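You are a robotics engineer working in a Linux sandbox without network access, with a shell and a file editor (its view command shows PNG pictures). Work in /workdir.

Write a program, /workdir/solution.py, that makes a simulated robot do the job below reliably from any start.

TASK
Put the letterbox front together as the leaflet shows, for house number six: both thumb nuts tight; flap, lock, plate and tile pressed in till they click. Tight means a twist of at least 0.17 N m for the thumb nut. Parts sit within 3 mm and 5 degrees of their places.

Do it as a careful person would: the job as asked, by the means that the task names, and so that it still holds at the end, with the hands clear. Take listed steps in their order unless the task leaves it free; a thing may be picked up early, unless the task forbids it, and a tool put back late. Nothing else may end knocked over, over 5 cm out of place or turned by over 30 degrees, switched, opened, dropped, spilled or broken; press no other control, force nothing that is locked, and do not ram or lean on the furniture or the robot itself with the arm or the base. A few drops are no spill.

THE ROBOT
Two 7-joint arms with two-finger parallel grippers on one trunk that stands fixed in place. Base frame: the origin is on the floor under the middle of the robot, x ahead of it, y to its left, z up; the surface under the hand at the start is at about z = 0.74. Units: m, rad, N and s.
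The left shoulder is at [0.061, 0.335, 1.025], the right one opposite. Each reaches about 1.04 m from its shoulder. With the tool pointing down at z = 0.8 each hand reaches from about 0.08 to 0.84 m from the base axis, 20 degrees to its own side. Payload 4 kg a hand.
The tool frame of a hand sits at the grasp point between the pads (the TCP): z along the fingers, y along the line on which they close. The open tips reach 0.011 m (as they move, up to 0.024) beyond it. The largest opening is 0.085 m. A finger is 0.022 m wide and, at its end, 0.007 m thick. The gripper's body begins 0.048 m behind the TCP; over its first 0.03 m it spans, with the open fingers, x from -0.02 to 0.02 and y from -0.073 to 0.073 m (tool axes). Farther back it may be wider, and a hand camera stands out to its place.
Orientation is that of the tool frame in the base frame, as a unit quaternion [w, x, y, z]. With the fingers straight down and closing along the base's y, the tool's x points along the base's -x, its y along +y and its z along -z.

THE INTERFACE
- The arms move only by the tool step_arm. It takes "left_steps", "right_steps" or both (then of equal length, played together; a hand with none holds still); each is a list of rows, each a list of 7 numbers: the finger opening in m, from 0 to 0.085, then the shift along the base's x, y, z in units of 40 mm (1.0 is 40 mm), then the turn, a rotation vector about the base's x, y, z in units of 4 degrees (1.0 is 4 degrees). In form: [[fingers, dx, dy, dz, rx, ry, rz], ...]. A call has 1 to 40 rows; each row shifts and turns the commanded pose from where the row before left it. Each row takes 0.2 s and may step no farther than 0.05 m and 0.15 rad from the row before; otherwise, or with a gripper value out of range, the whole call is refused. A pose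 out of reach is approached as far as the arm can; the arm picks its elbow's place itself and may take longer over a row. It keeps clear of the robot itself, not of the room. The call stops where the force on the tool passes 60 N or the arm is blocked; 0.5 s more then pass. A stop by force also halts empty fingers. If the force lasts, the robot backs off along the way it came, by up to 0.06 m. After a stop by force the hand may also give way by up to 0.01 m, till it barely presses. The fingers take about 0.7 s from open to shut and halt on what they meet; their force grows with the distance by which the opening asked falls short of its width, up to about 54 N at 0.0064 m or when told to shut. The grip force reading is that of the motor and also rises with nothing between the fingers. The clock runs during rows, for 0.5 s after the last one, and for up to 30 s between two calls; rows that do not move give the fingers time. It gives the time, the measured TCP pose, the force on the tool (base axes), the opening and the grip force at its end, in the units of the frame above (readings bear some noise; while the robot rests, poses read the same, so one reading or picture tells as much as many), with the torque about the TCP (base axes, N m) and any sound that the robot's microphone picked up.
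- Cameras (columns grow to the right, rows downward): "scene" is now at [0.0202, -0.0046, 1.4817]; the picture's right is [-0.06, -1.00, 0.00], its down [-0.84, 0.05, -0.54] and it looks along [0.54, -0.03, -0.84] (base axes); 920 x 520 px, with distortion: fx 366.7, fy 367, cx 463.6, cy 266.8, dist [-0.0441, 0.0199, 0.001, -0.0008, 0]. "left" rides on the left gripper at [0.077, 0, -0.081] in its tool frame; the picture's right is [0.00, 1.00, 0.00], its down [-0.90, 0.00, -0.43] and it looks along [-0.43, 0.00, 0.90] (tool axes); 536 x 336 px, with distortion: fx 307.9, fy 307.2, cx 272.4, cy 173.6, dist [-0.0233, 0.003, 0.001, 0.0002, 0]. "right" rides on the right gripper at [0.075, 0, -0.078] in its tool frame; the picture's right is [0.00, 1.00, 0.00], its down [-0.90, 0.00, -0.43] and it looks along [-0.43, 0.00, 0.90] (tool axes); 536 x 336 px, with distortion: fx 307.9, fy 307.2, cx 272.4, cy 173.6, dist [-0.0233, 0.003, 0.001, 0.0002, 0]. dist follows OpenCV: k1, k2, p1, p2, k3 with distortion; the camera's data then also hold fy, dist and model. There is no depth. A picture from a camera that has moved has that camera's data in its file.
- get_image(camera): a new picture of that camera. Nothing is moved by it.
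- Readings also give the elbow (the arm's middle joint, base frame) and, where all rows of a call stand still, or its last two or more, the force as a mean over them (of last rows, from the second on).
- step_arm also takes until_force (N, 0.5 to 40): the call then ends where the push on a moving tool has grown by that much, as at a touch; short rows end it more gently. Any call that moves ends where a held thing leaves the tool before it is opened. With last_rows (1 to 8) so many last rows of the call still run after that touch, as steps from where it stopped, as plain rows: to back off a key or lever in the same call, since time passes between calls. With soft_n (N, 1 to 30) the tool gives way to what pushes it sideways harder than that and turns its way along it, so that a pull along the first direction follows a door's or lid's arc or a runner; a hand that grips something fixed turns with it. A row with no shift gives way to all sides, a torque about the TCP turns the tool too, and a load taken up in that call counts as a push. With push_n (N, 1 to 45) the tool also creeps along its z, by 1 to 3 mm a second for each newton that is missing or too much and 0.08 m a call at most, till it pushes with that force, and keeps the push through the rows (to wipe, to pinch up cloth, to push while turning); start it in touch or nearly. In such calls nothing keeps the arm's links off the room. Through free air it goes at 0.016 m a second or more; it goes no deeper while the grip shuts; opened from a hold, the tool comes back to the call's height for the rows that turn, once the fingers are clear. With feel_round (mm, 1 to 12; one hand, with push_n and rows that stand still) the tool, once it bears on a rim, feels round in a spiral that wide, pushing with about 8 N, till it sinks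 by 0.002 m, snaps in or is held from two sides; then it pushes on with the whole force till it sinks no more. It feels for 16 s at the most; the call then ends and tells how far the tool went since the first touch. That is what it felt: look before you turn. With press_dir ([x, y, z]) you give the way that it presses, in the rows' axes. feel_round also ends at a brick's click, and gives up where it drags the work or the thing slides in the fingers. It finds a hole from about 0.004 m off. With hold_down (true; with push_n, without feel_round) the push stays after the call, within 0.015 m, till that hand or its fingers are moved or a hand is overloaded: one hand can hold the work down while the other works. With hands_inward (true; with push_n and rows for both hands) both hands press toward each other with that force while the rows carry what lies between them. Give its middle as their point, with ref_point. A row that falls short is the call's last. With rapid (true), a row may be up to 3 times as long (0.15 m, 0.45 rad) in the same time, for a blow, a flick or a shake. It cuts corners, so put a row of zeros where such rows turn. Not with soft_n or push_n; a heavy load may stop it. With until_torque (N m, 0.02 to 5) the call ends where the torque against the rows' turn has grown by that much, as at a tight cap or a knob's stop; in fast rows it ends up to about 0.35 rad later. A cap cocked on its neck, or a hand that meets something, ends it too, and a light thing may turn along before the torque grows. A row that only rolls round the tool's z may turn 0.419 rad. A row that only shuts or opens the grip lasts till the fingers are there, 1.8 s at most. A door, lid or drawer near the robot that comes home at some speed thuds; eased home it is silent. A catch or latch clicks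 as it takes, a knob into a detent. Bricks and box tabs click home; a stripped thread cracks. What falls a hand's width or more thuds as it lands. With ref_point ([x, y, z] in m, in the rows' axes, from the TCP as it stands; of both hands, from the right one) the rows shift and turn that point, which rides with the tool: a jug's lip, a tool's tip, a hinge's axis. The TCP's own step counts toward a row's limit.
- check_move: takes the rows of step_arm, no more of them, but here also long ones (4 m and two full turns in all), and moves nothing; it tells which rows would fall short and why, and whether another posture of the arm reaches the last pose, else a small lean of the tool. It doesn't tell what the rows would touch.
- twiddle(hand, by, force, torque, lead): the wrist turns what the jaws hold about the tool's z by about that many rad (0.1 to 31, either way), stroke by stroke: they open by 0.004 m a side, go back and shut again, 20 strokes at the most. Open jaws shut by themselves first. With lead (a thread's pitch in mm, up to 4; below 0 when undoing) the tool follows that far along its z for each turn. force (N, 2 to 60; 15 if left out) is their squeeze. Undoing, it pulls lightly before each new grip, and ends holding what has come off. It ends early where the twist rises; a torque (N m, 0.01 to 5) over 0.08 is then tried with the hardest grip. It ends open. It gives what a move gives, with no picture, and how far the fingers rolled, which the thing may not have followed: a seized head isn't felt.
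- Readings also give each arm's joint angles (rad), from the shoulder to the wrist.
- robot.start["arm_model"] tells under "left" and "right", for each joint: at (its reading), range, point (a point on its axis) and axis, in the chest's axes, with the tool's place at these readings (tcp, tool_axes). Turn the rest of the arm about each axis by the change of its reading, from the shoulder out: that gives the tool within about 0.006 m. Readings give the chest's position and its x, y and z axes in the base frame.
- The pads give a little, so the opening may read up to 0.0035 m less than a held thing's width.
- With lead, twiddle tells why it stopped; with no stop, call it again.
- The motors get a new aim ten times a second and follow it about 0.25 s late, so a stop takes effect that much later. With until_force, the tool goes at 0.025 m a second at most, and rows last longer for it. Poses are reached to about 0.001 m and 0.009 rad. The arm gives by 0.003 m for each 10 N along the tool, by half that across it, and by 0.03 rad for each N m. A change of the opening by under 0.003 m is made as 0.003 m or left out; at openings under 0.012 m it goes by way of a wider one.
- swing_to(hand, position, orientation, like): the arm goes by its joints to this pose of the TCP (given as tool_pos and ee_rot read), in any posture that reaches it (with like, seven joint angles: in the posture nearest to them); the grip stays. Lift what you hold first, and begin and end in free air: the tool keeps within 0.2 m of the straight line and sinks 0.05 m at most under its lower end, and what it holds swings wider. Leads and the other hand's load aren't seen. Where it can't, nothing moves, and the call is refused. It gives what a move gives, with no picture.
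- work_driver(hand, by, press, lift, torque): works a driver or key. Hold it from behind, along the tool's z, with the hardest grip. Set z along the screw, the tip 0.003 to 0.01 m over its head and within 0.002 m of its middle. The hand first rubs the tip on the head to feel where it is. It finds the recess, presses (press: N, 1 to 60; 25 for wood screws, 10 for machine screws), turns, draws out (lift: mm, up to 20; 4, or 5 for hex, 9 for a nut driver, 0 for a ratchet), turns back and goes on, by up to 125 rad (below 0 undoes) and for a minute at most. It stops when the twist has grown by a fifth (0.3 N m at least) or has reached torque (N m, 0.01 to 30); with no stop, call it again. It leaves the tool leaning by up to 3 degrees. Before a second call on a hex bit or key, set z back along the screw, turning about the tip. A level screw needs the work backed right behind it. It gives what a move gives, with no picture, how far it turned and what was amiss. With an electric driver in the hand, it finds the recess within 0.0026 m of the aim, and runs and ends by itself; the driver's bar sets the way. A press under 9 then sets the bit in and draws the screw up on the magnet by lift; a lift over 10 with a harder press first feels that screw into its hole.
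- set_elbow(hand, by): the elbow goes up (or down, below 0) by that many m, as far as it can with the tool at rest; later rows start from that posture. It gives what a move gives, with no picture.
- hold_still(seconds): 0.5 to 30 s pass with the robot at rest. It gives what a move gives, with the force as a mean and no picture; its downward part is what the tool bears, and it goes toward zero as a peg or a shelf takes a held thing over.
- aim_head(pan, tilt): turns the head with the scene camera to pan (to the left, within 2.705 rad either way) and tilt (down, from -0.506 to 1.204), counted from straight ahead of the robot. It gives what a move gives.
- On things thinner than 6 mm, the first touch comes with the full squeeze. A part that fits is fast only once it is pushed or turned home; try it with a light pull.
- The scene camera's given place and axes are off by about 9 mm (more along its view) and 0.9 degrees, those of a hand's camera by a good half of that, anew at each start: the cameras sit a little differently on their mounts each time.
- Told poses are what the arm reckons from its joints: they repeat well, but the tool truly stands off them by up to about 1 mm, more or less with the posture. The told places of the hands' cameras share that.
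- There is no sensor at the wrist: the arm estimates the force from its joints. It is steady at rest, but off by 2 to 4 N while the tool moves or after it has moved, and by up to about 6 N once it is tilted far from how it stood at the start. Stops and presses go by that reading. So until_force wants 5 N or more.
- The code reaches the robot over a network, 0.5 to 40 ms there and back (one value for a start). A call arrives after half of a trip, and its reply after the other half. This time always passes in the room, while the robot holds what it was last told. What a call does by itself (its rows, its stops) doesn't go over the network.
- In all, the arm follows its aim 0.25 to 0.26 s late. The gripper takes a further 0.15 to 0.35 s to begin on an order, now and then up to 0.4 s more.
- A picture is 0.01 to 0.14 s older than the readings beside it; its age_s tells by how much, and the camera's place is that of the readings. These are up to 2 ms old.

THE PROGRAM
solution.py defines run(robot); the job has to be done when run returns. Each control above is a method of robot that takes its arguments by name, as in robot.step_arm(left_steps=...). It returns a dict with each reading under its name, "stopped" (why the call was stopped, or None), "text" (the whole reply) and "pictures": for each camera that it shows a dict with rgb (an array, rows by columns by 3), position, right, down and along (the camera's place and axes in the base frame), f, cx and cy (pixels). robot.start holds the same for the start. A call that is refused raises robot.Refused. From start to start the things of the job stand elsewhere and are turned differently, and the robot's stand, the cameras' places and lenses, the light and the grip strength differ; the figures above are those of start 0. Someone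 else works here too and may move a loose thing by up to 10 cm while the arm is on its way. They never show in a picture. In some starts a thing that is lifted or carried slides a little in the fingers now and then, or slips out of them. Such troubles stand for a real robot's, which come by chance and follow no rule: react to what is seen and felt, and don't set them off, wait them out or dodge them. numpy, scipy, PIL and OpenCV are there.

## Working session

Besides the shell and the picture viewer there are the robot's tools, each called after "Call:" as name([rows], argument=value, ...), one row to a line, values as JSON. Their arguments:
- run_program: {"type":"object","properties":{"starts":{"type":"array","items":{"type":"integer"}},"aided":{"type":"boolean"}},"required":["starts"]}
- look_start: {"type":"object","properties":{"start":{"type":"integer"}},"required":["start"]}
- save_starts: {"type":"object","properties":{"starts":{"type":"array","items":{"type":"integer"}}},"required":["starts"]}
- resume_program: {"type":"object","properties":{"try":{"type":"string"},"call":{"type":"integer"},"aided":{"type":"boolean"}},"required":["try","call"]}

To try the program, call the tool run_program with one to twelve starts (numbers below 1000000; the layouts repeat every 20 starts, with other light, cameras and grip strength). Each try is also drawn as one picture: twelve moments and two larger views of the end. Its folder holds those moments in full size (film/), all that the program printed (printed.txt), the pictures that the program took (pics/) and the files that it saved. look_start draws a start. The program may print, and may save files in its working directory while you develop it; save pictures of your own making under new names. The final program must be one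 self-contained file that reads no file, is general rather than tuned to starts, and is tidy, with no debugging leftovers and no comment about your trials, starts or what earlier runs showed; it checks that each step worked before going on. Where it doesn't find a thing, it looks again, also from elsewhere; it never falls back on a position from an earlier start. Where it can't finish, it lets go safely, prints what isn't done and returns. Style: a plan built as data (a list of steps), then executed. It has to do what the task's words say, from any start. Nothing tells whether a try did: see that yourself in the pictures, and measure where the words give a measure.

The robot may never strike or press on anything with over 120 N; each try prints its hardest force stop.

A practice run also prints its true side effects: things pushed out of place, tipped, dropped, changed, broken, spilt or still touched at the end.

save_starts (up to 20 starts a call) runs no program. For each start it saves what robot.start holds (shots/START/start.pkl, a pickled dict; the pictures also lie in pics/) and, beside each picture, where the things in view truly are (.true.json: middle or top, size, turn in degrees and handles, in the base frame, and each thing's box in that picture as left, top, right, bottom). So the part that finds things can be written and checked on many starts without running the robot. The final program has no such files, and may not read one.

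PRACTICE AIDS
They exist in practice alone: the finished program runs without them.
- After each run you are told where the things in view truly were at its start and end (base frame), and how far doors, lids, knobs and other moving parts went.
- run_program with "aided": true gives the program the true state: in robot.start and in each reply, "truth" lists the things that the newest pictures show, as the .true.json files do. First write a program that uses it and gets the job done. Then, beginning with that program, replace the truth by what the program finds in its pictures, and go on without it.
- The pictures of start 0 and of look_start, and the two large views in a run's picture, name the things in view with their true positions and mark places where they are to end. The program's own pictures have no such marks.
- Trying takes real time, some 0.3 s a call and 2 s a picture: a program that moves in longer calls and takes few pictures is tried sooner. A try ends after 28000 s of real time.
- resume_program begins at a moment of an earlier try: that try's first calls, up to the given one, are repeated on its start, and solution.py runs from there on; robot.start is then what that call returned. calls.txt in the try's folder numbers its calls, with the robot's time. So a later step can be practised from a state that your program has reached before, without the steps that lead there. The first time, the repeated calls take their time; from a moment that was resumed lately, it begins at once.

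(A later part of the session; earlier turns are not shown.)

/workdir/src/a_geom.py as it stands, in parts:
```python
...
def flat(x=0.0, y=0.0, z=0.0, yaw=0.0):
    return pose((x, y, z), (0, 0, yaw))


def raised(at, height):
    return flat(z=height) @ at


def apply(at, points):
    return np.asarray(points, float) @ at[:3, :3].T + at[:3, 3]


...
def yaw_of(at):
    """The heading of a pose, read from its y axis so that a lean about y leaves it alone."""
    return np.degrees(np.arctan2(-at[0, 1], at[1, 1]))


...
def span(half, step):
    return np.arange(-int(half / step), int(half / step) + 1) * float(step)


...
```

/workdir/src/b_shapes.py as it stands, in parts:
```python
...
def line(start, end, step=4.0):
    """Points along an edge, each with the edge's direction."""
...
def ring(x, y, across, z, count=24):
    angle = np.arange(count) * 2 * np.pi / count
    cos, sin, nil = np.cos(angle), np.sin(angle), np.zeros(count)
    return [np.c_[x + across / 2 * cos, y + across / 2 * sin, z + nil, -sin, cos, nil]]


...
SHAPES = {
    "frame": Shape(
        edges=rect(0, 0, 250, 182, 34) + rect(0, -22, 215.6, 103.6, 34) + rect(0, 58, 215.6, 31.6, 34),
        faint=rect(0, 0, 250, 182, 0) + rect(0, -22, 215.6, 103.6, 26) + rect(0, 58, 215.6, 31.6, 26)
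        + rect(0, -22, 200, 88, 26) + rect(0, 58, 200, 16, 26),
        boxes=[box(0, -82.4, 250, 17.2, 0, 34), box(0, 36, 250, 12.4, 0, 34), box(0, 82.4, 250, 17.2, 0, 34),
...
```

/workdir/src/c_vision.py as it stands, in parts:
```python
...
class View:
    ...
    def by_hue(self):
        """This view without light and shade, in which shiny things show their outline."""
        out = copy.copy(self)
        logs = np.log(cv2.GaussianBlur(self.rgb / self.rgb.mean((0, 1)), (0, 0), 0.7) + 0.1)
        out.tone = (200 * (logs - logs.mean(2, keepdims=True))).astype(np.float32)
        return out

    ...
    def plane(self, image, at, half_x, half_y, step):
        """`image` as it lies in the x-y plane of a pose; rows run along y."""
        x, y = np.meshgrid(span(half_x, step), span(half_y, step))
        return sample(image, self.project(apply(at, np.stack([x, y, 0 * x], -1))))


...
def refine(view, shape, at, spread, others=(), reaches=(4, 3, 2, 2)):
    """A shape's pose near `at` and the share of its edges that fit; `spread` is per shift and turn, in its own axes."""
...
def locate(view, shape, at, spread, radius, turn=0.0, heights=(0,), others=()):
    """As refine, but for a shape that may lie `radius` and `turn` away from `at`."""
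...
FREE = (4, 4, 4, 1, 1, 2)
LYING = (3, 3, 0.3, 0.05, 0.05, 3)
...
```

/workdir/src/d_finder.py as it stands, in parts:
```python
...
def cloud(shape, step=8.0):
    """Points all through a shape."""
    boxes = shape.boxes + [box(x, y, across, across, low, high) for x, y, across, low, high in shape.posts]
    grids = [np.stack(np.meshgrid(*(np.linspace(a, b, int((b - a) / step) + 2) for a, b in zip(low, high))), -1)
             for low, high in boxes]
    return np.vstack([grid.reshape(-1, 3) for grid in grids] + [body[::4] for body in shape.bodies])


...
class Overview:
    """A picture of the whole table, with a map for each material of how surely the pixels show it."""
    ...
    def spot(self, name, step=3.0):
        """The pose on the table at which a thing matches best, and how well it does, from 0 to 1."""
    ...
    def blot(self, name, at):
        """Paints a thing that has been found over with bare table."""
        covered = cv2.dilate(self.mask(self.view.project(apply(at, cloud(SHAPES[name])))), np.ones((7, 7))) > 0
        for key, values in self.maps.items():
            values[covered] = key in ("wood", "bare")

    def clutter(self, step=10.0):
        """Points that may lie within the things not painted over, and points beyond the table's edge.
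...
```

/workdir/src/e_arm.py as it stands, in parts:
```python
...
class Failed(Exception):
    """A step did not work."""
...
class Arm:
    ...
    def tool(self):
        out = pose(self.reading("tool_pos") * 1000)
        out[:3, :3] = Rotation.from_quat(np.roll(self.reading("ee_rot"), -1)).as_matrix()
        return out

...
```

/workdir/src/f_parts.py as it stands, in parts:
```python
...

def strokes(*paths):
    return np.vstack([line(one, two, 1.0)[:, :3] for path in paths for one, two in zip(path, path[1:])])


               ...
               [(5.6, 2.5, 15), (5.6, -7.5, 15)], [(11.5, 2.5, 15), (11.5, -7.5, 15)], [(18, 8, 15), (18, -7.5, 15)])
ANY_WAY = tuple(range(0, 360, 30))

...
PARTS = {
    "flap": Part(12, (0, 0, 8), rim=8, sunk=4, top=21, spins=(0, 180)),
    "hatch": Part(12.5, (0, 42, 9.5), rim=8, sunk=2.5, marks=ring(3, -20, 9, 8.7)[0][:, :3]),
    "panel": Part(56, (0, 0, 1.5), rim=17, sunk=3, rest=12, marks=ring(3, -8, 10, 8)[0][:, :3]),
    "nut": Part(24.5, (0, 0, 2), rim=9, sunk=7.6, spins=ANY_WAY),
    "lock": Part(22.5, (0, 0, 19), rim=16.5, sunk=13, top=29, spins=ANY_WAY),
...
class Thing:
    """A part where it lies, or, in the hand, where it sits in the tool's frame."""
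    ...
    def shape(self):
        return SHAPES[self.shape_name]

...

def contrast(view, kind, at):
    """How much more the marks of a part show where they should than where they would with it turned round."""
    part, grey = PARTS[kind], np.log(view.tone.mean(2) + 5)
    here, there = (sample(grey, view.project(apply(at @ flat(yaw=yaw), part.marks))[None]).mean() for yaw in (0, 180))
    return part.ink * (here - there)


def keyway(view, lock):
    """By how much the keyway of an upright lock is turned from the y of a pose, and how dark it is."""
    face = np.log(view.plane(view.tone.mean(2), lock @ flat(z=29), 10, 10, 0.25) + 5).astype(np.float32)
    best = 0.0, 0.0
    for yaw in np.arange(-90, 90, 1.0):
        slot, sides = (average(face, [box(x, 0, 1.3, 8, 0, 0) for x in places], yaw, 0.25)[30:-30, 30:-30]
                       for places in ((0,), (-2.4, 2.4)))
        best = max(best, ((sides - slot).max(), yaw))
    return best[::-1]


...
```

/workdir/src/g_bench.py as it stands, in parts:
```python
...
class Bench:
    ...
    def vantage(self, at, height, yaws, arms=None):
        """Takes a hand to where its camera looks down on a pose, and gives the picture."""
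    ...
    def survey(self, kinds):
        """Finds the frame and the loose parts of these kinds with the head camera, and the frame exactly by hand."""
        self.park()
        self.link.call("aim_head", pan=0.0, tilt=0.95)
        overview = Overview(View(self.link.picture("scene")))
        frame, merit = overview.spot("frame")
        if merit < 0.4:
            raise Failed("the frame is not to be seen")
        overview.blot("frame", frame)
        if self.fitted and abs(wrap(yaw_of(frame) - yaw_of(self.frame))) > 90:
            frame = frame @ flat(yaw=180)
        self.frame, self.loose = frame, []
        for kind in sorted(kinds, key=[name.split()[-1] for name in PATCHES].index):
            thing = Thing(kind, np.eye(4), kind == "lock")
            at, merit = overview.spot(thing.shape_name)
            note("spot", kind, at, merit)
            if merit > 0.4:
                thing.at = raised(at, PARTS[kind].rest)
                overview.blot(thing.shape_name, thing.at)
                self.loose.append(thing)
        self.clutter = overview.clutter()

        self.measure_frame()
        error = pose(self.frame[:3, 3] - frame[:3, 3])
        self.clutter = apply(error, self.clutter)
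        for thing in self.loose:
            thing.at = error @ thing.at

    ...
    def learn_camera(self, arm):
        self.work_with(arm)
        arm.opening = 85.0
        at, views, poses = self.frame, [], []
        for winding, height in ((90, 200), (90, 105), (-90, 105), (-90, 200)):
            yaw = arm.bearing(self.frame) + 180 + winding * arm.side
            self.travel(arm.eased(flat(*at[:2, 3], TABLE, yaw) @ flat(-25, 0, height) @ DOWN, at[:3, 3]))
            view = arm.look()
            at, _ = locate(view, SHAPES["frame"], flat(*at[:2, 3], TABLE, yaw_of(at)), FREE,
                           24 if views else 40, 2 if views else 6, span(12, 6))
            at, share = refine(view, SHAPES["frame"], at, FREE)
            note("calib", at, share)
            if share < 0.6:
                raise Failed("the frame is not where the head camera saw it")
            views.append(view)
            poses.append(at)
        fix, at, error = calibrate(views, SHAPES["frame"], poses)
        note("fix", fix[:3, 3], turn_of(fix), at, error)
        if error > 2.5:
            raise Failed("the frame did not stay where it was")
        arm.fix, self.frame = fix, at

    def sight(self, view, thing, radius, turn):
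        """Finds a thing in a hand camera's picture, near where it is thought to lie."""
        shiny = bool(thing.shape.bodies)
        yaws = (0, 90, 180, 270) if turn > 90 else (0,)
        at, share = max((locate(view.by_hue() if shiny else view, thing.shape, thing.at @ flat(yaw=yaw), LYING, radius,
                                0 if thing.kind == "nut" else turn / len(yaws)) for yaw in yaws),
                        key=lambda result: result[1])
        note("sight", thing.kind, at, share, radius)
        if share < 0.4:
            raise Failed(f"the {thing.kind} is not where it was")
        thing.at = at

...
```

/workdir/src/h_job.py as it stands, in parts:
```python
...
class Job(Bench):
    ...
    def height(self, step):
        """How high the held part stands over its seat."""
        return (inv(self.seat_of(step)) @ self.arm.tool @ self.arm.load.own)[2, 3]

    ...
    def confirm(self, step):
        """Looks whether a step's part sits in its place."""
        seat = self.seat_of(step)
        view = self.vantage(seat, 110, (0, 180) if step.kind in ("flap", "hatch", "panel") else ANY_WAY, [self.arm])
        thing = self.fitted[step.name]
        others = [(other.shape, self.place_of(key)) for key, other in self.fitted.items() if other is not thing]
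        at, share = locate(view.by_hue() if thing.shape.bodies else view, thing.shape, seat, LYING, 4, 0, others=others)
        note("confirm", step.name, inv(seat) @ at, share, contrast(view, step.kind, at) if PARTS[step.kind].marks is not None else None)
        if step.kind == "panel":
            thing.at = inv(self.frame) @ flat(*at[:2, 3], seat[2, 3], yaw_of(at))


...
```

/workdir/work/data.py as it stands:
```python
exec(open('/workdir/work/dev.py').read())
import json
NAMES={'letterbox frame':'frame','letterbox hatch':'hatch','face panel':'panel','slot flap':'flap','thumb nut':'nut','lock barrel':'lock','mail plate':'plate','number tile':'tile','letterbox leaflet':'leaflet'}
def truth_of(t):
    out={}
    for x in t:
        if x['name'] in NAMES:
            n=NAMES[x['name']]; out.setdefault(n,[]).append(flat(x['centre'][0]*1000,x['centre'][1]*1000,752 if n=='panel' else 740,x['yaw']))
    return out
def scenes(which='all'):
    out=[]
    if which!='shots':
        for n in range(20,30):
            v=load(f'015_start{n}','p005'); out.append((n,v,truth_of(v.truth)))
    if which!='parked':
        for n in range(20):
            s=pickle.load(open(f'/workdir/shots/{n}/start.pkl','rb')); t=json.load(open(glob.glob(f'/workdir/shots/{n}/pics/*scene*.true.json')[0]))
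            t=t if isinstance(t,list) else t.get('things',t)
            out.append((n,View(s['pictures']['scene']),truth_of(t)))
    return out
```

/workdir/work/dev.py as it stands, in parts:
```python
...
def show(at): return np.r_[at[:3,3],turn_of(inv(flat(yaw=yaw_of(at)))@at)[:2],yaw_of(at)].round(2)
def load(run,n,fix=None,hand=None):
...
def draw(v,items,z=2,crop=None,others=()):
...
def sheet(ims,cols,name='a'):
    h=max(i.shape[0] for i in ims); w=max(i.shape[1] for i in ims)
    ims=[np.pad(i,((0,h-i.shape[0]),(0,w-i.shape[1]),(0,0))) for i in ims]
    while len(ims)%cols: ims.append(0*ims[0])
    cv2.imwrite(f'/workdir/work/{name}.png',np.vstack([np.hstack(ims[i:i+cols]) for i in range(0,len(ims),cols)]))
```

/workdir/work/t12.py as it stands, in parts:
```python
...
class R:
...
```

View /workdir/work/a.png

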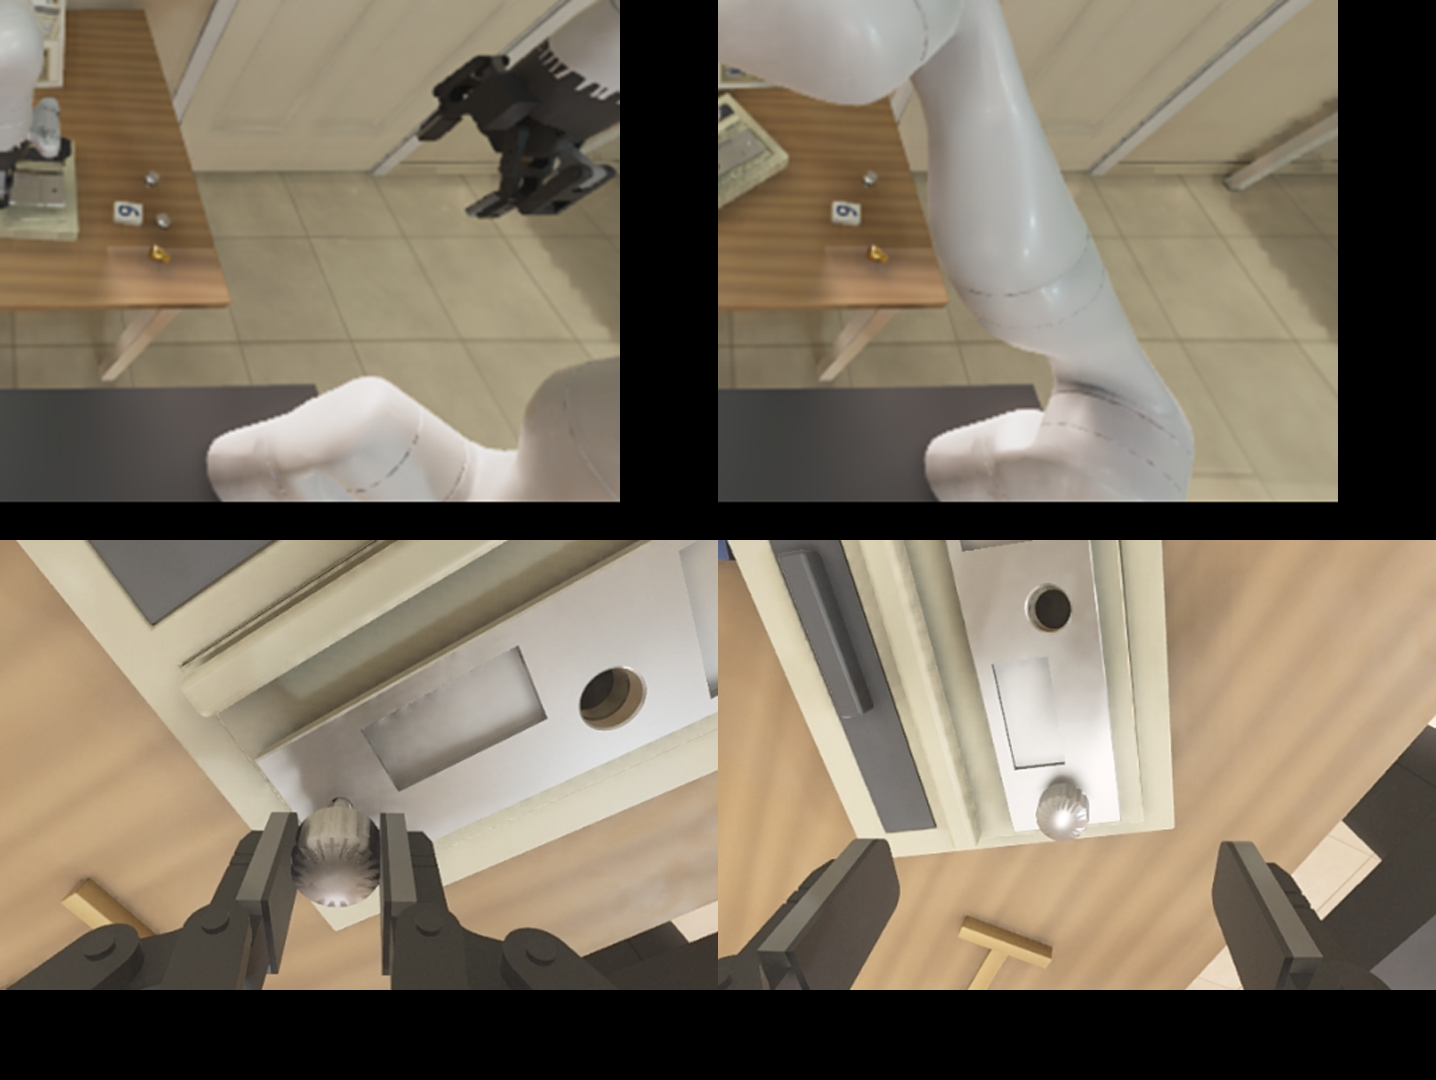

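```bash
cd /workdir && grep "^#" runs/017_start41/log.txt | cut -c1-130 | grep -v -e "spot" -e chose -e calib -e direct; grep -n -B12 "did not close" runs/017_start41/log.txt | cut -c1-330
```

```text
# STEP flap
# fix [-3.9 -0.7 -0.6] [-0.2 0.4 0.3] [495.8 -35.9 740.0 0.0 0.0 69.1] 0.29
# fix [1.1 -1.9 -9.5] [0.1 -0.4 -0.2] [495.8 -36.2 740.0 0.0 0.0 69.5] 0.38
# frame [495.7 -36.3 739.7 0.0 0.0 69.5] 1.00
# sight flap [704.0 -192.6 740.1 -0.0 -0.0 94.7] 0.66 24
# sight flap [704.5 -190.5 740.2 0.0 -0.0 94.7] 0.89 8
# gripped flap [705.0 -192.4 740.3 -0.0 -0.0 94.8] 0.76 offset [-1.9 -0.4 -0.3 0.1 -0.4 -0.1]
# gripped free [0.9 0.0 0.6 -0.1 -1.0 -0.1] 0.97
# held flap [-0.1 0.0 -0.1 -0.1 0.0 -0.0] 0.96
# held flap [-0.5 0.0 -0.3 -0.0 0.1 0.0] 0.89
# base frame [495.9 -36.1 739.9 0.0 0.0 69.2] 1.00
# held flap [-0.3 0.0 -0.2 -0.0 -0.0 0.1] 0.91
# landed 1.32 [0.6 0.2 1.3 -0.1 0.2 0.0]
# pushed 0.70 [-1.0 -2.6 19.2] -1.30 1
# confirm flap [-1.4 -0.5 0.1 -0.0 -0.0 -0.1] 0.66 None
# STEP hatch
# sight hatch [639.0 275.3 740.5 -0.0 0.0 104.1] 0.86 24
# contrast -0.71
# sight hatch [638.7 275.2 740.7 0.0 -0.0 -75.8] 1.00 2
# sight hatch [638.4 275.2 740.9 -0.0 -0.0 -75.8] 0.94 8
# gripped hatch [638.7 275.2 740.9 -0.0 -0.0 -75.7] 1.00 offset [0.0 -0.5 -0.5 -0.0 0.2 0.1]
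# gripped free [-0.0 0.0 0.0 0.0 -0.1 0.0] 1.00
# held hatch [0.0 0.0 0.0 0.0 0.0 0.0] 1.00
# held hatch [0.1 -0.0 -0.2 -0.0 0.1 0.0] 0.79
# base frame [495.7 -35.8 739.9 -0.0 -0.0 69.5] 1.00
# held hatch [0.2 0.0 -0.3 0.0 0.1 0.1] 0.93
# landed 7.64 [-0.6 -0.3 7.6 -0.0 0.2 -0.2]
# felt 0.70 [1.4 0.0 0.7 -0.2 0.5 -0.2]
# confirm hatch [0.4 1.3 0.1 0.0 -0.0 0.0] 0.84 1.62
# STEP panel
# sight panel [440.4 236.9 752.0 -0.0 -0.0 100.1] 0.58 24
# contrast -1.44
# sight panel [440.4 237.0 752.0 0.0 0.0 -79.9] 0.92 2
# sight panel [440.9 237.1 752.2 0.0 0.0 -80.0] 0.88 8
# gripped panel [441.0 237.0 752.5 0.0 0.0 -79.7] 0.86 offset [-1.4 0.8 0.2 0.2 0.5 0.1]
# gripped free [0.1 -0.0 0.4 0.0 0.1 0.0] 0.90
# held panel [-0.0 0.1 -0.4 0.0 -0.2 -0.0] 0.79
# held panel [-0.0 -0.1 0.1 -0.0 0.1 -0.1] 0.75
# base frame [495.2 -36.3 740.2 -0.0 -0.0 69.4] 1.00
# held panel [-0.1 -0.2 0.1 -0.0 0.3 -0.1] 0.77
# landed 17.43 [-0.3 -0.2 17.4 -0.0 0.1 0.3]
# felt 1.13 [1.7 0.8 1.1 0.3 0.0 -0.0]
# confirm panel [1.1 -0.6 0.3 0.0 0.0 0.1] 0.92 1.05
# STEP left nut
# sight nut [513.6 -267.6 740.0 -0.0 -0.0 -0.0] 0.83 24
# sight nut [513.6 -267.6 740.0 -0.0 -0.0 -0.0] 0.00 8
# FAILED left nut the nut is not where it was
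# frame [495.4 -35.7 740.0 0.0 0.0 69.1] 0.82
# sight nut [576.7 -203.0 740.0 -0.0 -0.0 -0.0] 0.71 24
# sight nut [576.6 -203.1 740.0 -0.0 -0.0 -0.0] 0.56 8
# gripped nut [576.3 -203.6 740.0 0.0 0.0 -0.0] 0.56 offset [-0.6 -0.2 -0.1 0.6 0.2 -0.0]
# gripped free [0.1 0.0 0.3 -0.0 1.2 -0.0] 0.63
# held nut [0.4 0.0 0.7 -0.0 0.2 -0.0] 0.53
# held nut [-0.4 -0.0 0.1 0.0 0.6 -0.0] 0.31
# base panel [527.7 -46.2 775.2 0.0 0.0 69.1] 0.70
# held nut [0.3 0.0 0.5 0.0 -0.5 -0.0] 0.53
# base panel [527.4 -45.7 775.0 -0.0 -0.0 69.0] 0.68
# landed 5.86 [-1.7 -0.5 5.9 -0.4 -0.1 -60.1]
# twiddled ['head pan, tilt: [-0.002, 0.949]', 'fingers rolled: 15.359', 'strokes: 6'] 29.80
# twiddled ['head pan, tilt: [-0.002, 0.949]', 'fingers rolled: 12.566', 'strokes: 5'] 26.70
# twiddled ['fingers rolled: 9.652', 'strokes: 6', 'stopped: the twist at the wrist rose to the torque asked for'] 25.20
# confirm left nut [-0.7 0.5 0.0 -0.0 -0.0 0.0] 0.31 None
# STEP right nut
# sight nut [409.5 -225.4 740.0 -0.0 0.0 0.0] 0.88 24
# sight nut [408.8 -225.1 740.0 -0.0 0.0 0.0] 0.77 8
# gripped nut [408.8 -225.7 740.0 0.0 0.0 -0.0] 0.42 offset [0.8 -0.6 0.4 0.3 -0.2 0.1]
# gripped free [-0.3 -0.0 -0.1 0.0 1.8 -0.0] 0.53
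# held nut [0.6 0.0 0.1 -0.0 -0.8 -0.0] 0.47
# held nut [-0.6 -0.0 -0.2 0.0 0.7 0.0] 0.42
# base panel [526.0 -48.8 775.2 0.0 -0.0 68.8] 0.72
# held nut [-0.1 -0.0 0.1 0.0 0.1 0.0] 0.61
# base panel [525.6 -48.9 775.1 0.0 -0.0 68.7] 0.62
# landed 6.17 [-0.4 -0.1 6.2 -0.2 -0.3 -59.9]
# twiddled ['head pan, tilt: [-0.002, 0.949]', 'fingers rolled: 14.661', 'strokes: 6'] 28.50
# twiddled ['head pan, tilt: [-0.002, 0.949]', 'fingers rolled: 12.566', 'strokes: 5'] 26.30
# twiddled ['fingers rolled: 10.559', 'strokes: 6', 'stopped: the twist at the wrist rose to the torque asked for'] 25.40
# confirm right nut [5.8 -3.1 -0.0 0.0 0.0 -0.0] 0.50 None
# STEP lock
# sight lock [636.9 -223.2 740.0 0.0 -0.0 150.6] 0.96 24
# sight lock [636.1 -222.6 740.0 -0.0 0.0 150.6] 0.84 8
# sight lock [641.9 -224.4 740.0 -0.0 0.0 -94.9] 0.71 24
# sight lock [641.7 -224.4 740.0 -0.0 0.0 -94.0] 0.74 8
# gripped lock [641.8 -224.3 740.0 0.0 -0.0 -94.2] 0.78 offset [0.3 -0.6 -1.0 -0.4 0.0 0.0]
# gripped free [0.4 0.1 0.7 -0.0 -2.8 0.0] 0.89
# held lock [-0.4 -0.1 -0.3 0.0 1.4 -0.0] 0.72
# held lock [-0.3 0.1 -0.4 -0.0 0.4 0.0] 0.60
# base panel [525.4 -48.6 775.3 0.0 -0.0 69.1] 0.76
# held lock [0.0 0.0 -0.2 -0.0 -1.6 0.0] 0.74
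# base panel [525.5 -48.2 775.4 0.0 -0.0 69.0] 0.65
# landed 9.62 [-0.5 -0.1 9.6 -0.0 -0.3 -149.8]
# base panel [525.4 -49.2 775.1 -0.0 -0.0 69.0] 0.74
# keyway 58.00 0.52
# base panel [525.5 -49.3 775.1 0.0 -0.0 69.0] 0.79
# keyway -1.00 0.53
# pushed -0.10 [-3.7 -2.2 10.5] -6.20 1
# confirm lock [0.7 0.2 -0.0 0.0 0.0 0.1] 0.93 None
# STEP plate
# sight plate [571.5 -341.0 739.9 -0.0 0.0 -176.5] 1.00 24
# contrast 0.18
# sight plate [571.5 -341.0 739.9 -0.0 -0.0 -176.4] 1.00 2
# sight plate [570.9 -341.5 740.0 -0.0 -0.0 -176.8] 0.96 8
# gripped plate [571.4 -341.7 740.0 -0.0 -0.0 -176.8] 0.87 offset [-0.4 0.5 -0.2 0.2 -0.1 -0.2]
# gripped free [0.8 -0.0 -0.9 -0.0 -0.8 0.0] 0.92
# held plate [-0.4 -0.1 0.4 0.0 0.4 0.0] 0.78
# held plate [-0.4 -0.1 0.4 0.0 1.0 0.0] 0.98
# base panel [526.6 -49.3 775.1 -0.0 -0.0 68.9] 0.89
# held plate [-0.4 -0.1 0.5 -0.0 1.2 0.0] 0.97
# base panel [526.3 -48.8 775.2 0.0 0.0 69.3] 0.85
# landed 3.11 [0.1 0.0 3.1 -0.3 -0.1 0.3]
# felt 1.22 [0.4 0.1 1.2 0.5 0.8 -0.4]
# pushed 0.80 [-4.3 -2.6 14.7] -1.50 1
# confirm plate [-0.3 -0.5 -0.1 -0.0 -0.0 -0.2] 0.83 0.14
# STEP tile
# sight tile [587.1 -284.3 740.0 0.0 -0.0 50.5] 0.54 24
# contrast -0.02
# sight tile [587.0 -284.4 740.0 -0.0 0.0 -129.3] 0.60 2
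# sight tile [587.0 -284.2 740.0 -0.0 0.0 -129.1] 0.46 8
# FAILED tile the fingers did not close on the tile
# frame [494.4 -36.8 739.8 0.0 0.0 69.0] 0.83
# sight tile [589.9 -280.6 740.0 0.0 -0.0 140.5] 0.89 24
# contrast -0.18
# sight tile [589.9 -280.6 740.0 -0.0 0.0 -39.4] 0.90 2
# sight tile [589.5 -280.7 740.0 -0.0 0.0 -39.5] 0.96 8
# gripped tile [589.3 -280.9 740.2 -0.0 0.0 -40.0] 0.76 offset [0.5 -0.3 -0.2 0.2 -0.0 -0.5]
# gripped free [0.1 0.0 0.2 -0.0 0.1 -0.0] 0.74
# held tile [-0.6 -0.1 -0.5 -0.0 -0.5 -0.0] 0.85
# held tile [-0.1 0.0 -0.2 0.0 0.4 0.1] 0.67
# base panel [527.0 -49.5 775.2 -0.0 -0.0 69.1] 0.88
# held tile [-0.6 -0.2 -0.7 0.0 0.6 0.1] 0.72
# base panel [527.0 -49.9 775.0 -0.0 0.0 69.0] 0.66
# landed 4.18 [-0.1 -0.5 4.2 0.0 -0.1 0.5]
# felt 1.59 [-2.3 0.3 1.6 -0.2 -1.1 -0.7]
# pushed 1.10 [-5.7 -3.1 24.7] -1.90 1
# confirm tile [-2.7 1.0 0.1 0.0 0.0 -0.1] 1.00 0.44
439-# sight tile [587.1 -284.3 740.0 0.0 -0.0 50.5] 0.54 24
440-# contrast -0.02
441-# sight tile [587.0 -284.4 740.0 -0.0 0.0 -129.3] 0.60 2
442-# direct 8.87
443-# chose right 8.87 [(-135, 535, 47), (-135, 531, 43), (35, 599, 61), (35, 591, 56)]
444-  [298] 792.9 step_ r  [587.5 -283.7 794.4 0.1 0.2 50.3] F [-0.1, 0.8, 1.1] w 58.3 j [0.5 0.9 0.8 1.5 -0.7 1.0 -1.8] 
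445-  [299] picture right
446-# sight tile [587.0 -284.2 740.0 -0.0 0.0 -129.1] 0.46 8
447-  [300] 793.9 step_ r  [586.3 -284.9 788.7 -0.2 -0.2 50.9] F [0.0, 1.5, 0.7] w 58.1 j [0.5 0.9 0.8 1.6 -0.8 1.0 -1.8] 
448-  [301] 796.2 step_ r {'until_force': 6} [587.1 -283.5 766.4 0.2 0.2 50.8] F [1.1, 0.1, 0.4] w 58.1 j [0.5 1.0 0.8 1.6 -0.8 1.0 -1.7] 
449-  [302] 797.1 step_ r  [587.0 -284.4 766.6 0.2 0.2 50.8] F [1.2, 0.4, -0.3] w 58.1 j [0.5 1.0 0.8 1.6 -0.8 1.0 -1.7] 
450-  [303] 798.9 step_ r  [587.2 -284.6 766.7 -0.1 -0.1 50.8] F [0.4, 0.6, -0.2] w 34.1 j [0.5 1.0 0.8 1.6 -0.8 0.9 -1.7] 
451:# FAILED tile the fingers did not close on the tile
```

```bash
cd /workdir && grep -B1 "# held hatch" runs/017_start30/log.txt | grep picture; grep -B1 "# gripped hatch" runs/017_start30/log.txt | grep picture; grep -B3 "FAILED panel" runs/017_start30/log.txt | cut -c1-400
```

```text
  [89] picture left
  [91] picture left
  [93] picture left
  [101] picture left
  [103] picture left
  [87] picture left
  [128] picture left
# held panel [-0.0 -0.0 0.0 0.0 -0.1 0.0] 0.77
  [129] 206.8 step_ l  [440.5 183.0 829.0 -0.1 0.2 88.7] F [0.3, -1.0, -1.0] w 0.0 j [-0.2 0.7 -0.8 1.9 0.7 0.8 0.6] ['stopped in row 4 (left hand): the held thing left the tool; the commanded pose is now the measured one']
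# FAILED panel the left hand did not get there: stopped in row 4 (left hand): the held thing left the tool; the commanded pose is now the measured one
```

```bash
cd /workdir && grep -B2 "# contrast" runs/017_start41/log.txt | grep picture; grep -B1 "# confirm \(plate\|tile\)" runs/017_start41/log.txt | grep picture; python3 - <<'EOF'
exec(open('/workdir/work/dev.py').read())
ims=[]
for n in (89,91,93):
    v=load('017_start30',n); s=v.state
    ims.append(draw(v,[(s['load'][0],v.tool@s['load'][1])],z=1))
    t=[x for x in v.truth if 'hatch' in x['name']][0]; print(n,apply(inv(v.tool),np.array(t['centre'])*1000),t)
import re
L=open('runs/017_start41/log.txt').read()
ns=[int(m) for m in re.findall(r'\[(\d+)\] picture \w+\n# (?:sight|confirm) (?:plate|tile) .*?(?:24|\d)\n',L)]
print(ns)
for n in ns[:9]: ims.append(draw(load('017_start41',n),[],z=1))
sheet(ims,3)
EOF
```

```text
  [65] picture left
  [93] picture left
  [263] picture right
  [296] picture right
  [314] picture right
  [293] picture right
  [347] picture right
89 [ 0.43 41.53 21.32] {'name': 'letterbox hatch', 'centre': [0.589, 0.249, 0.783], 'size': [0.214, 0.102, 0.026], 'yaw': -68.0, 'tilt': 0, 'foot_top_z': [0.77, 0.796]}
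91 [-0.17 41.02 24.21] {'name': 'letterbox hatch', 'centre': [0.46, -0.095, 0.834], 'size': [0.214, 0.102, 0.026], 'yaw': -94.0, 'tilt': 0, 'foot_top_z': [0.82, 0.848]}
93 [ 0.29 41.83 24.63] {'name': 'letterbox hatch', 'centre': [0.463, -0.03, 0.792], 'size': [0.214, 0.102, 0.026], 'yaw': -94.0, 'tilt': 0, 'foot_top_z': [0.779, 0.806]}
[263, 266, 293, 296, 299, 314, 317, 347]
```

View /workdir/work/a.png

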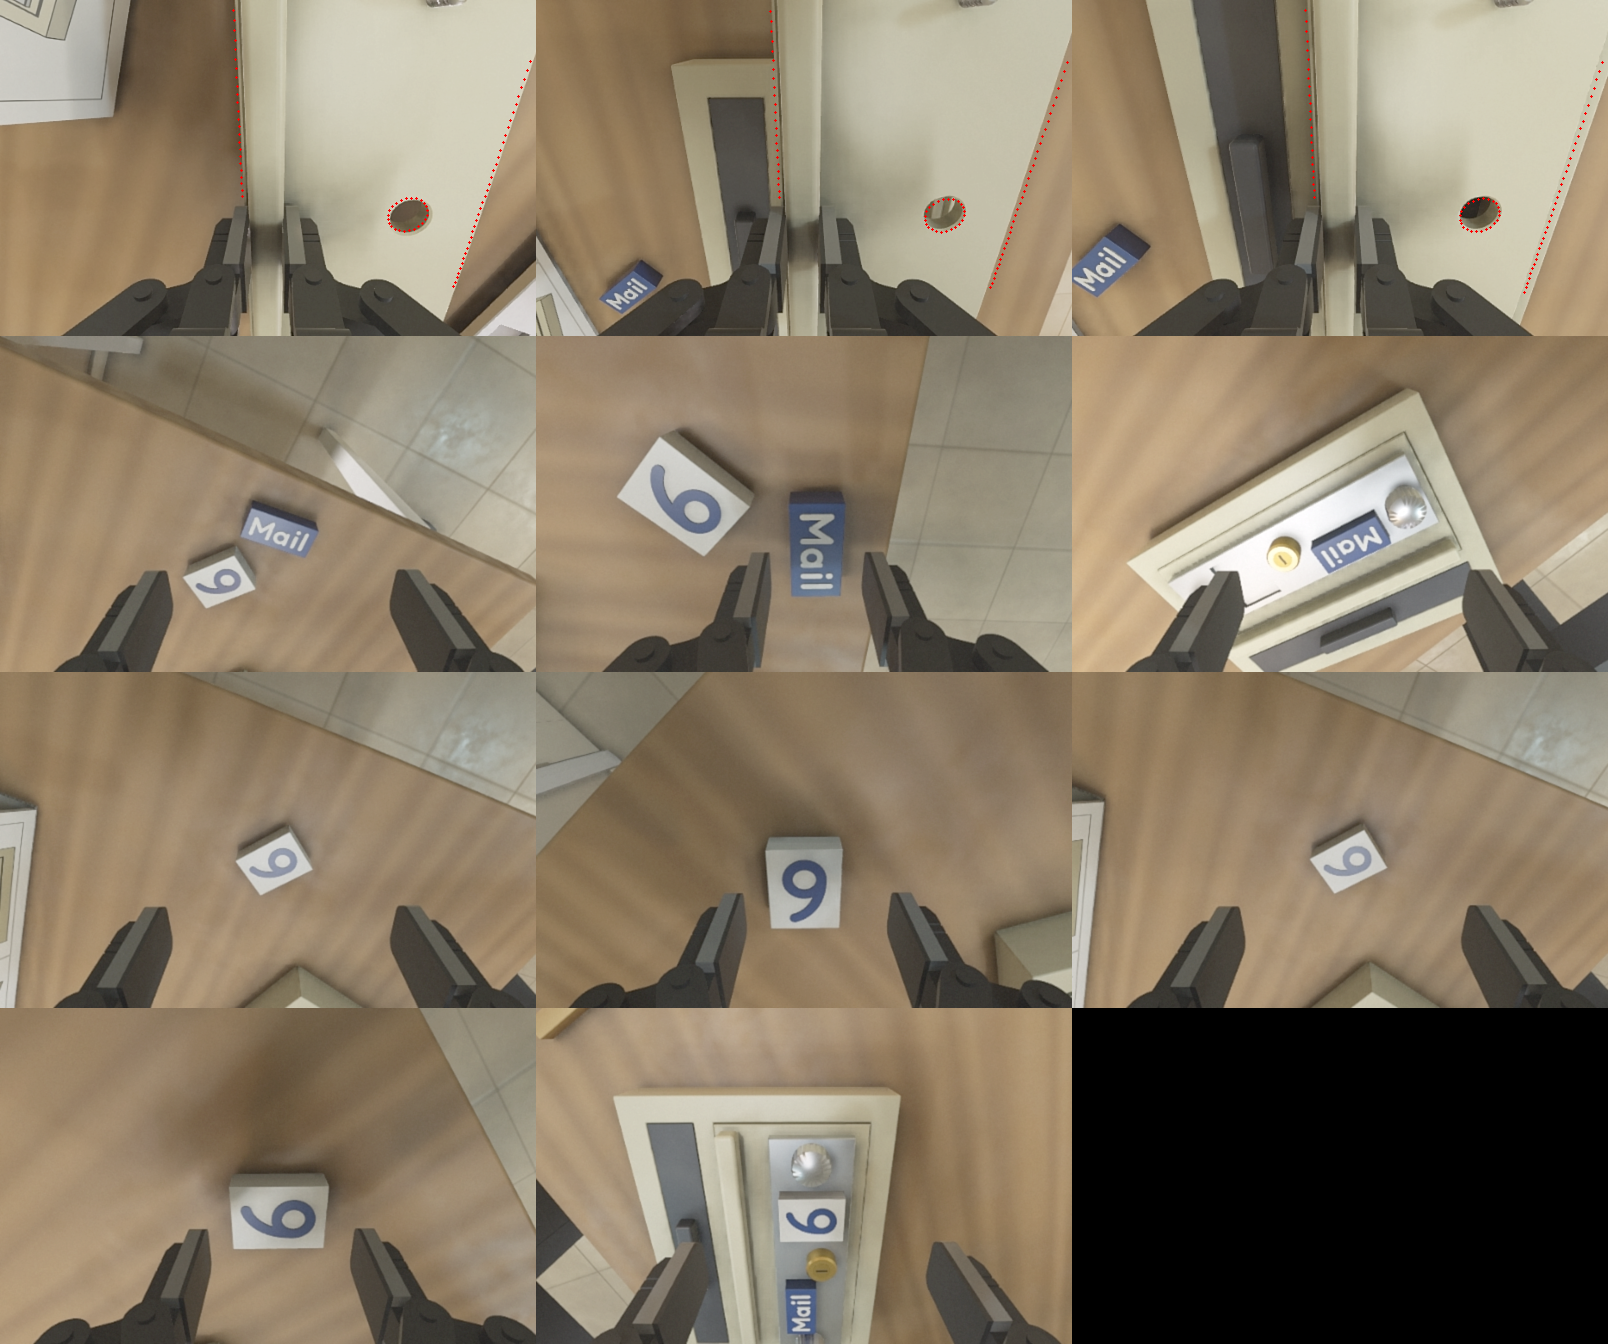

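```bash
cd /workdir && cat > work/t14.py <<'EOF'
exec(open('/workdir/work/dev.py').read())
ims=[]
for kind,n,at in (('plate',266,flat(570.9,-341.5,740,-176.8)),('plate',263,flat(571.5,-341,740,-176.4)),('tile',317,flat(589.5,-280.7,740,-39.5)),('tile',314,flat(589.9,-280.6,740,-39.4))):
    v=load('017_start41',n)
    im=v.plane(v.rgb,at@flat(z=15),27,24,0.125)[::-1,:,::-1].astype(np.uint8).copy()
    for p in PARTS[kind].marks: cv2.circle(im,(int((p[0]+27)*8),int((24-p[1])*8)),1,(0,0,255),-1)
    for k in range(-25,26,5): cv2.line(im,(int((k+27)*8),0),(int((k+27)*8),8 if k else 20),(0,0,0)); cv2.line(im,(0,int((24-k)*8)),(8 if k else 20,int((24-k)*8)),(0,0,0))
    ims.append(im)
sheet(ims,2)
EOF
python3 work/t14.py
```

```text
(no output)
```

View /workdir/work/a.png

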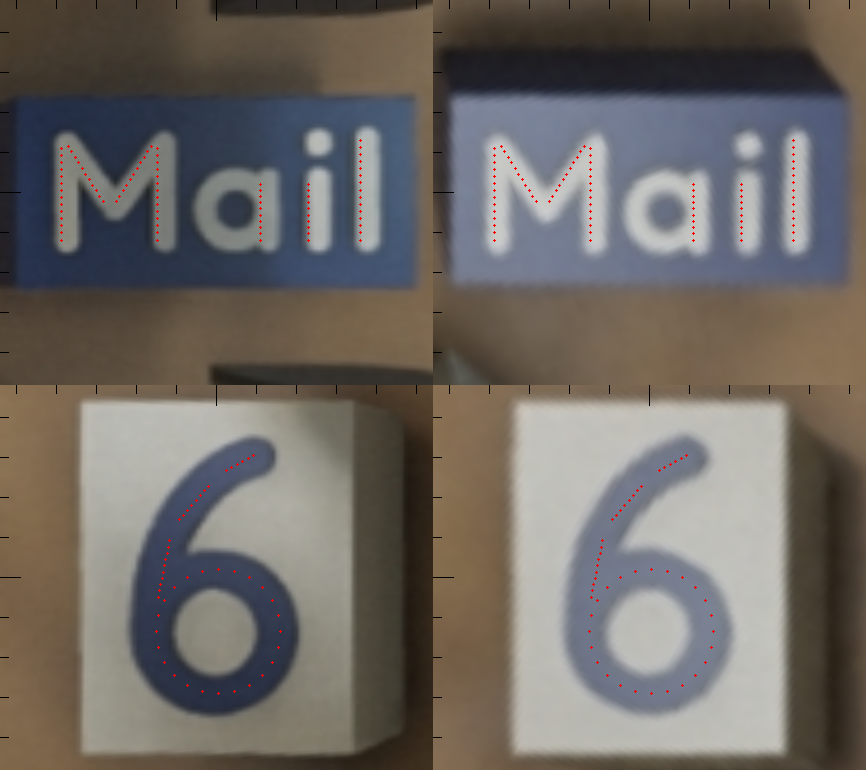

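```bash
cd /workdir && python3 - <<'EOF'
def sub(f,a,b,n=1):
    s=open(f).read(); assert s.count(a)>=1,(f,a); assert n==0 or s.count(a)==n,(f,a,s.count(a)); open(f,'w').write(s.replace(a,b))
def between(f,a,b,new):
    s=open(f).read(); i=s.index(a); j=s.index(b,i); open(f,'w').write(s[:i]+new+s[j:])
between('src/f_parts.py','def strokes(','ANY_WAY =','''def marks(z, rings=(), paths=()):
    """Points along rings (x, y, diameter) and along paths of x-y pairs, at a height."""
    points = [ring(x, y, across, z, 48)[0][:, :2] for x, y, across in rings]
    points += [np.linspace(one, two, 20) for path in paths for one, two in zip(path, path[1:])]
    return np.insert(np.vstack(points), 2, z, axis=1)


SIX = marks(15, [(0, -7, 15.6)], [[(-8, -6), (-7, 3), (-3, 10.5), (5, 15)]])
MAIL = marks(15, [(2.1, -2.2, 7.4), (12.9, 6.1, 0)],
             [[(-18.7, -6.3), (-18.7, 6.3), (-12.6, -2.2), (-6.5, 6.3), (-6.5, -6.3)],
              [(6.5, 1.5), (6.5, -6.3)], [(12.9, 1.5), (12.9, -6.3)], [(18.9, 6.5), (18.9, -6.3)]])
''')
sub('src/f_parts.py','marks=ring(3, -20, 9, 8.7)[0][:, :3]','marks=marks(8.7, [(3, -20, k) for k in (2, 8, 14)])')
sub('src/f_parts.py','marks=ring(3, -8, 10, 8)[0][:, :3]','marks=marks(8, [(3, -8, k) for k in (2, 8, 14)])')
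between('src/f_parts.py','def contrast(','def keyway(','''def likeness(view, kind, at):
    """How well the marks of a part show where they should, up to 1."""
    part = PARTS[kind]
    half_x, half_y, z = np.abs(part.marks).max(0) + (3, 3, 0)
    face = np.log(np.maximum(view.plane(view.tone.mean(2), at @ flat(z=z), half_x, half_y, 0.5), 0) + 5)
    gaps = cKDTree(part.marks[:, :2]).query(np.stack(np.meshgrid(span(half_x, 0.5), span(half_y, 0.5)), -1))[0]
    return part.ink * np.nan_to_num(np.corrcoef(face.ravel(), np.exp(-(gaps.ravel() / 2.2) ** 2))[0, 1])


''')
between('src/g_bench.py','            at, _ = locate(view, SHAPES["frame"], flat(*at','            at, share = refine(view, SHAPES["frame"], at, FREE)','''            at, _ = locate(view, SHAPES["frame"], flat(*at[:3, 3], yaw_of(at)), FREE, radius, 3 if views else 6,
                           span(4 if views else 20, 4))
''')
sub('src/g_bench.py','''        for winding, height in ((90, 200), (90, 105), (-90, 105), (-90, 200)):''','''        for winding, height, radius in ((90, 200, 45), (90, 105, 10), (-90, 105, 40), (-90, 200, 10)):''')
s=open('src/g_bench.py').read(); s=s[:s.index('    def sight(')]+'''    def sight(self, view, thing, radius, turn, yaws=(0,)):
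        """Finds a thing in a hand camera's picture, near where it is thought to lie and turned by one of the yaws."""
        marked = len(yaws) > 1 and PARTS[thing.kind].marks is not None
        fits = [locate(view.by_hue() if thing.shape.bodies else view, thing.shape, thing.at @ flat(yaw=yaw), LYING,
                       radius, 0 if thing.kind == "nut" else turn) for yaw in yaws]
        merits = [min(share, likeness(view, thing.kind, at)) if marked else share for at, share in fits]
        note("sight", thing.kind, fits[np.argmax(merits)][0], np.array([share for _, share in fits]) * 100, np.array(merits) * 100, radius)
        if max(merits) < 0.4:
            raise Failed(f"the {thing.kind} is not where it was")
        thing.at = fits[np.argmax(merits)][0]

    def inspect(self, kind):
        """Looks closely at a loose part of a kind, and tells how it lies."""
        thing = next((thing for thing in self.loose if thing.kind == kind), None)
        if thing is None:
            raise Failed(f"no {kind} is to be seen")
        if np.ptp(cloud(thing.shape)[:, 0]) > 100:
            self.sight(self.vantage(thing.at, 150, (0, 180)), thing, 24, 6, (0, 180))
        else:
            self.sight(self.vantage(thing.at, 125, ANY_WAY), thing, 24, 45, (0,) if kind == "nut" else (0, 90, 180, 270))
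        return thing
'''
open('src/g_bench.py','w').write(s)
sub('src/h_job.py','contrast(view, step.kind, at)','likeness(view, step.kind, at)')
sub('src/g_bench.py','if merit > 0.4:','if merit > 0.48:')
EOF
cat > work/t15.py <<'EOF'
# replays the sights of earlier runs with the present code
exec(open('/workdir/work/dev.py').read())
import re,time
def note(*a): print('  ',*[show(x) if getattr(x,'shape',0)==(4,4) else (x.round(0) if isinstance(x,np.ndarray) else x) for x in a])
for run in sys.argv[1:]:
    L=open(glob.glob(f'/workdir/runs/{run}*/log.txt')[0]).read()
    for n,kind in re.findall(r'\[(\d+)\] picture \w+\n# sight (hatch|panel|plate|tile|lock) .* 24\n',L):
        v=load(run,int(n)); th=[Thing(kind,at,kind=='lock') for k,at in v.state['loose'] if k.endswith(kind)][0]
        t=time.time(); print(run,n,end='')
        try: Bench.sight(None,v,th,*((24,6,(0,180)) if kind in('hatch','panel') else (24,45,(0,90,180,270))))
        except Failed as e: print('     ',e)
        if time.time()-t>3: print('      slow',time.time()-t)
EOF
python3 work/t15.py 016 017_start30 017_start41 017_start46
cat > work/t16.py <<'EOF'
src=open('/workdir/work/t12.py').read().split('for n in map')[0]; exec(src)
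r=R(); r.start=pickle.load(open(f'/workdir/shots/6/start.pkl','rb')); job=Job(r)
v=load('017_start46',6); ov=Overview(v); job.frame=ov.spot('frame')[0]; ov.blot('frame',job.frame)
for k in ('hatch','panel','flap','plate','tile','nut','nut','lying lock'):
    at,m=ov.spot(k); th=Thing(k.split()[-1],raised(at,12*(k=='panel')),k=='lying lock'); ov.blot(k,th.at); job.loose.append(th)
job.clutter=ov.clutter()
im=np.zeros((1240,920,3),np.uint8)
def px(p): return int(620-(p[1]-60)),int(460-(p[0]-580))
im=np.zeros((920,1240,3),np.uint8)
for p in sorted(job.clutter.tolist(),key=lambda p:p[2]): cv2.circle(im,px(p),4,(255,0,0) if p[2]<735 else (0,int(min(255,60+(p[2]-740))),255),-1)
for t in job.loose+[Thing('frame',job.frame)]:
    for p in apply(t.at,cloud(t.shape)): cv2.circle(im,px(p),2,(255,255,255),-1)
cv2.imwrite('/workdir/work/a.png',im[::2,::2])
EOF
python3 work/t16.py
```

```text
016 67   sight hatch [602.01 294.54 740.29  -0.     0.02 -75.26] [ 88. 100.] [-13.  93.] 24
016 122   sight hatch [602.49 294.83 740.28  -0.    -0.02 -75.08] [ 88. 100.] [-8. 91.] 24
016 150   sight panel [ 401.62  253.93  752.07    0.      0.   -116.89] [58. 97.] [-35.  96.] 24
016 204   sight panel [ 398.95  252.27  752.23   -0.     -0.01 -116.35] [56. 95.] [-33.  93.] 24
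016 285   sight lock [ 316.4  -252.42  739.99   -0.     -0.    -92.32] [55. 44. 65. 41.] [55. 44. 65. 41.] 24
017_start30 78   sight hatch [588.3  249.19 740.34   0.    -0.   -67.52] [ 88. 100.] [-14.  94.] 24
017_start30 116   sight panel [438.39 277.22 752.12  -0.     0.   -90.63] [58. 92.] [-37.  92.] 24
017_start30 145   sight panel [437.54 249.89 752.21   0.    -0.   -88.02] [54. 99.] [-25.  93.] 24
017_start30 259   sight lock [ 356.99 -280.69  739.99    0.      0.   -114.64] [52. 33. 66. 41.] [52. 33. 66. 41.] 24
017_start30 313   sight plate [ 423.49 -251.26  739.99    0.     -0.     -9.92] [67. 47. 67. 47.] [ -9.   4. -25.   7.] 24
      the plate is not where it was
017_start30 328   sight plate [ 439.59 -253.75  739.99   -0.      0.    170.38] [63. 49. 63. 49.] [-15.   6. -15.   4.] 24
      the plate is not where it was
017_start30 345   sight plate [ 438.88 -253.56  739.99   -0.      0.    170.54] [52. 42. 52. 42.] [ -1.   5. -17.   4.] 24
      the plate is not where it was
017_start41 65   sight hatch [638.6  275.17 740.27  -0.    -0.01 -75.85] [ 86. 100.] [-4. 91.] 24
017_start41 93   sight panel [440.42 237.   752.     0.    -0.   -79.9 ] [58. 92.] [-38.  92.] 24
017_start41 195   sight lock [ 636.88 -223.16  740.      0.     -0.    150.58] [36. 96. 46. 51.] [36. 96. 46. 51.] 24
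017_start41 209   sight lock [ 641.85 -224.39  740.03   -0.      0.    -94.91] [71. 37. 54. 37.] [71. 37. 54. 37.] 24
017_start41 263   sight plate [ 571.46 -341.04  739.94   -0.      0.   -176.5 ] [100.  49. 100.  49.] [83. -0. 38. -2.] 24
017_start41 296   sight tile [ 594.02 -283.64  739.98    0.      0.    -39.21] [54. 92. 54. 92.] [12. 17. 22. 92.] 24
017_start41 314   sight tile [ 589.86 -280.58  739.97   -0.      0.    -39.46] [89. 51. 90. 50.] [16.  6. 90. 13.] 24
017_start46 70   sight hatch [ 904.33  141.8   740.33   -0.     -0.02 -117.15] [ 82. 100.] [-8. 91.] 24
017_start46 82   sight hatch [ 904.29  142.03  740.23   -0.     -0.01 -117.28] [ 80. 100.] [-4. 91.] 24
017_start46 94   sight hatch [ 904.02  141.97  740.32   -0.     -0.01 -117.34] [ 81. 100.] [-5. 91.] 24
```

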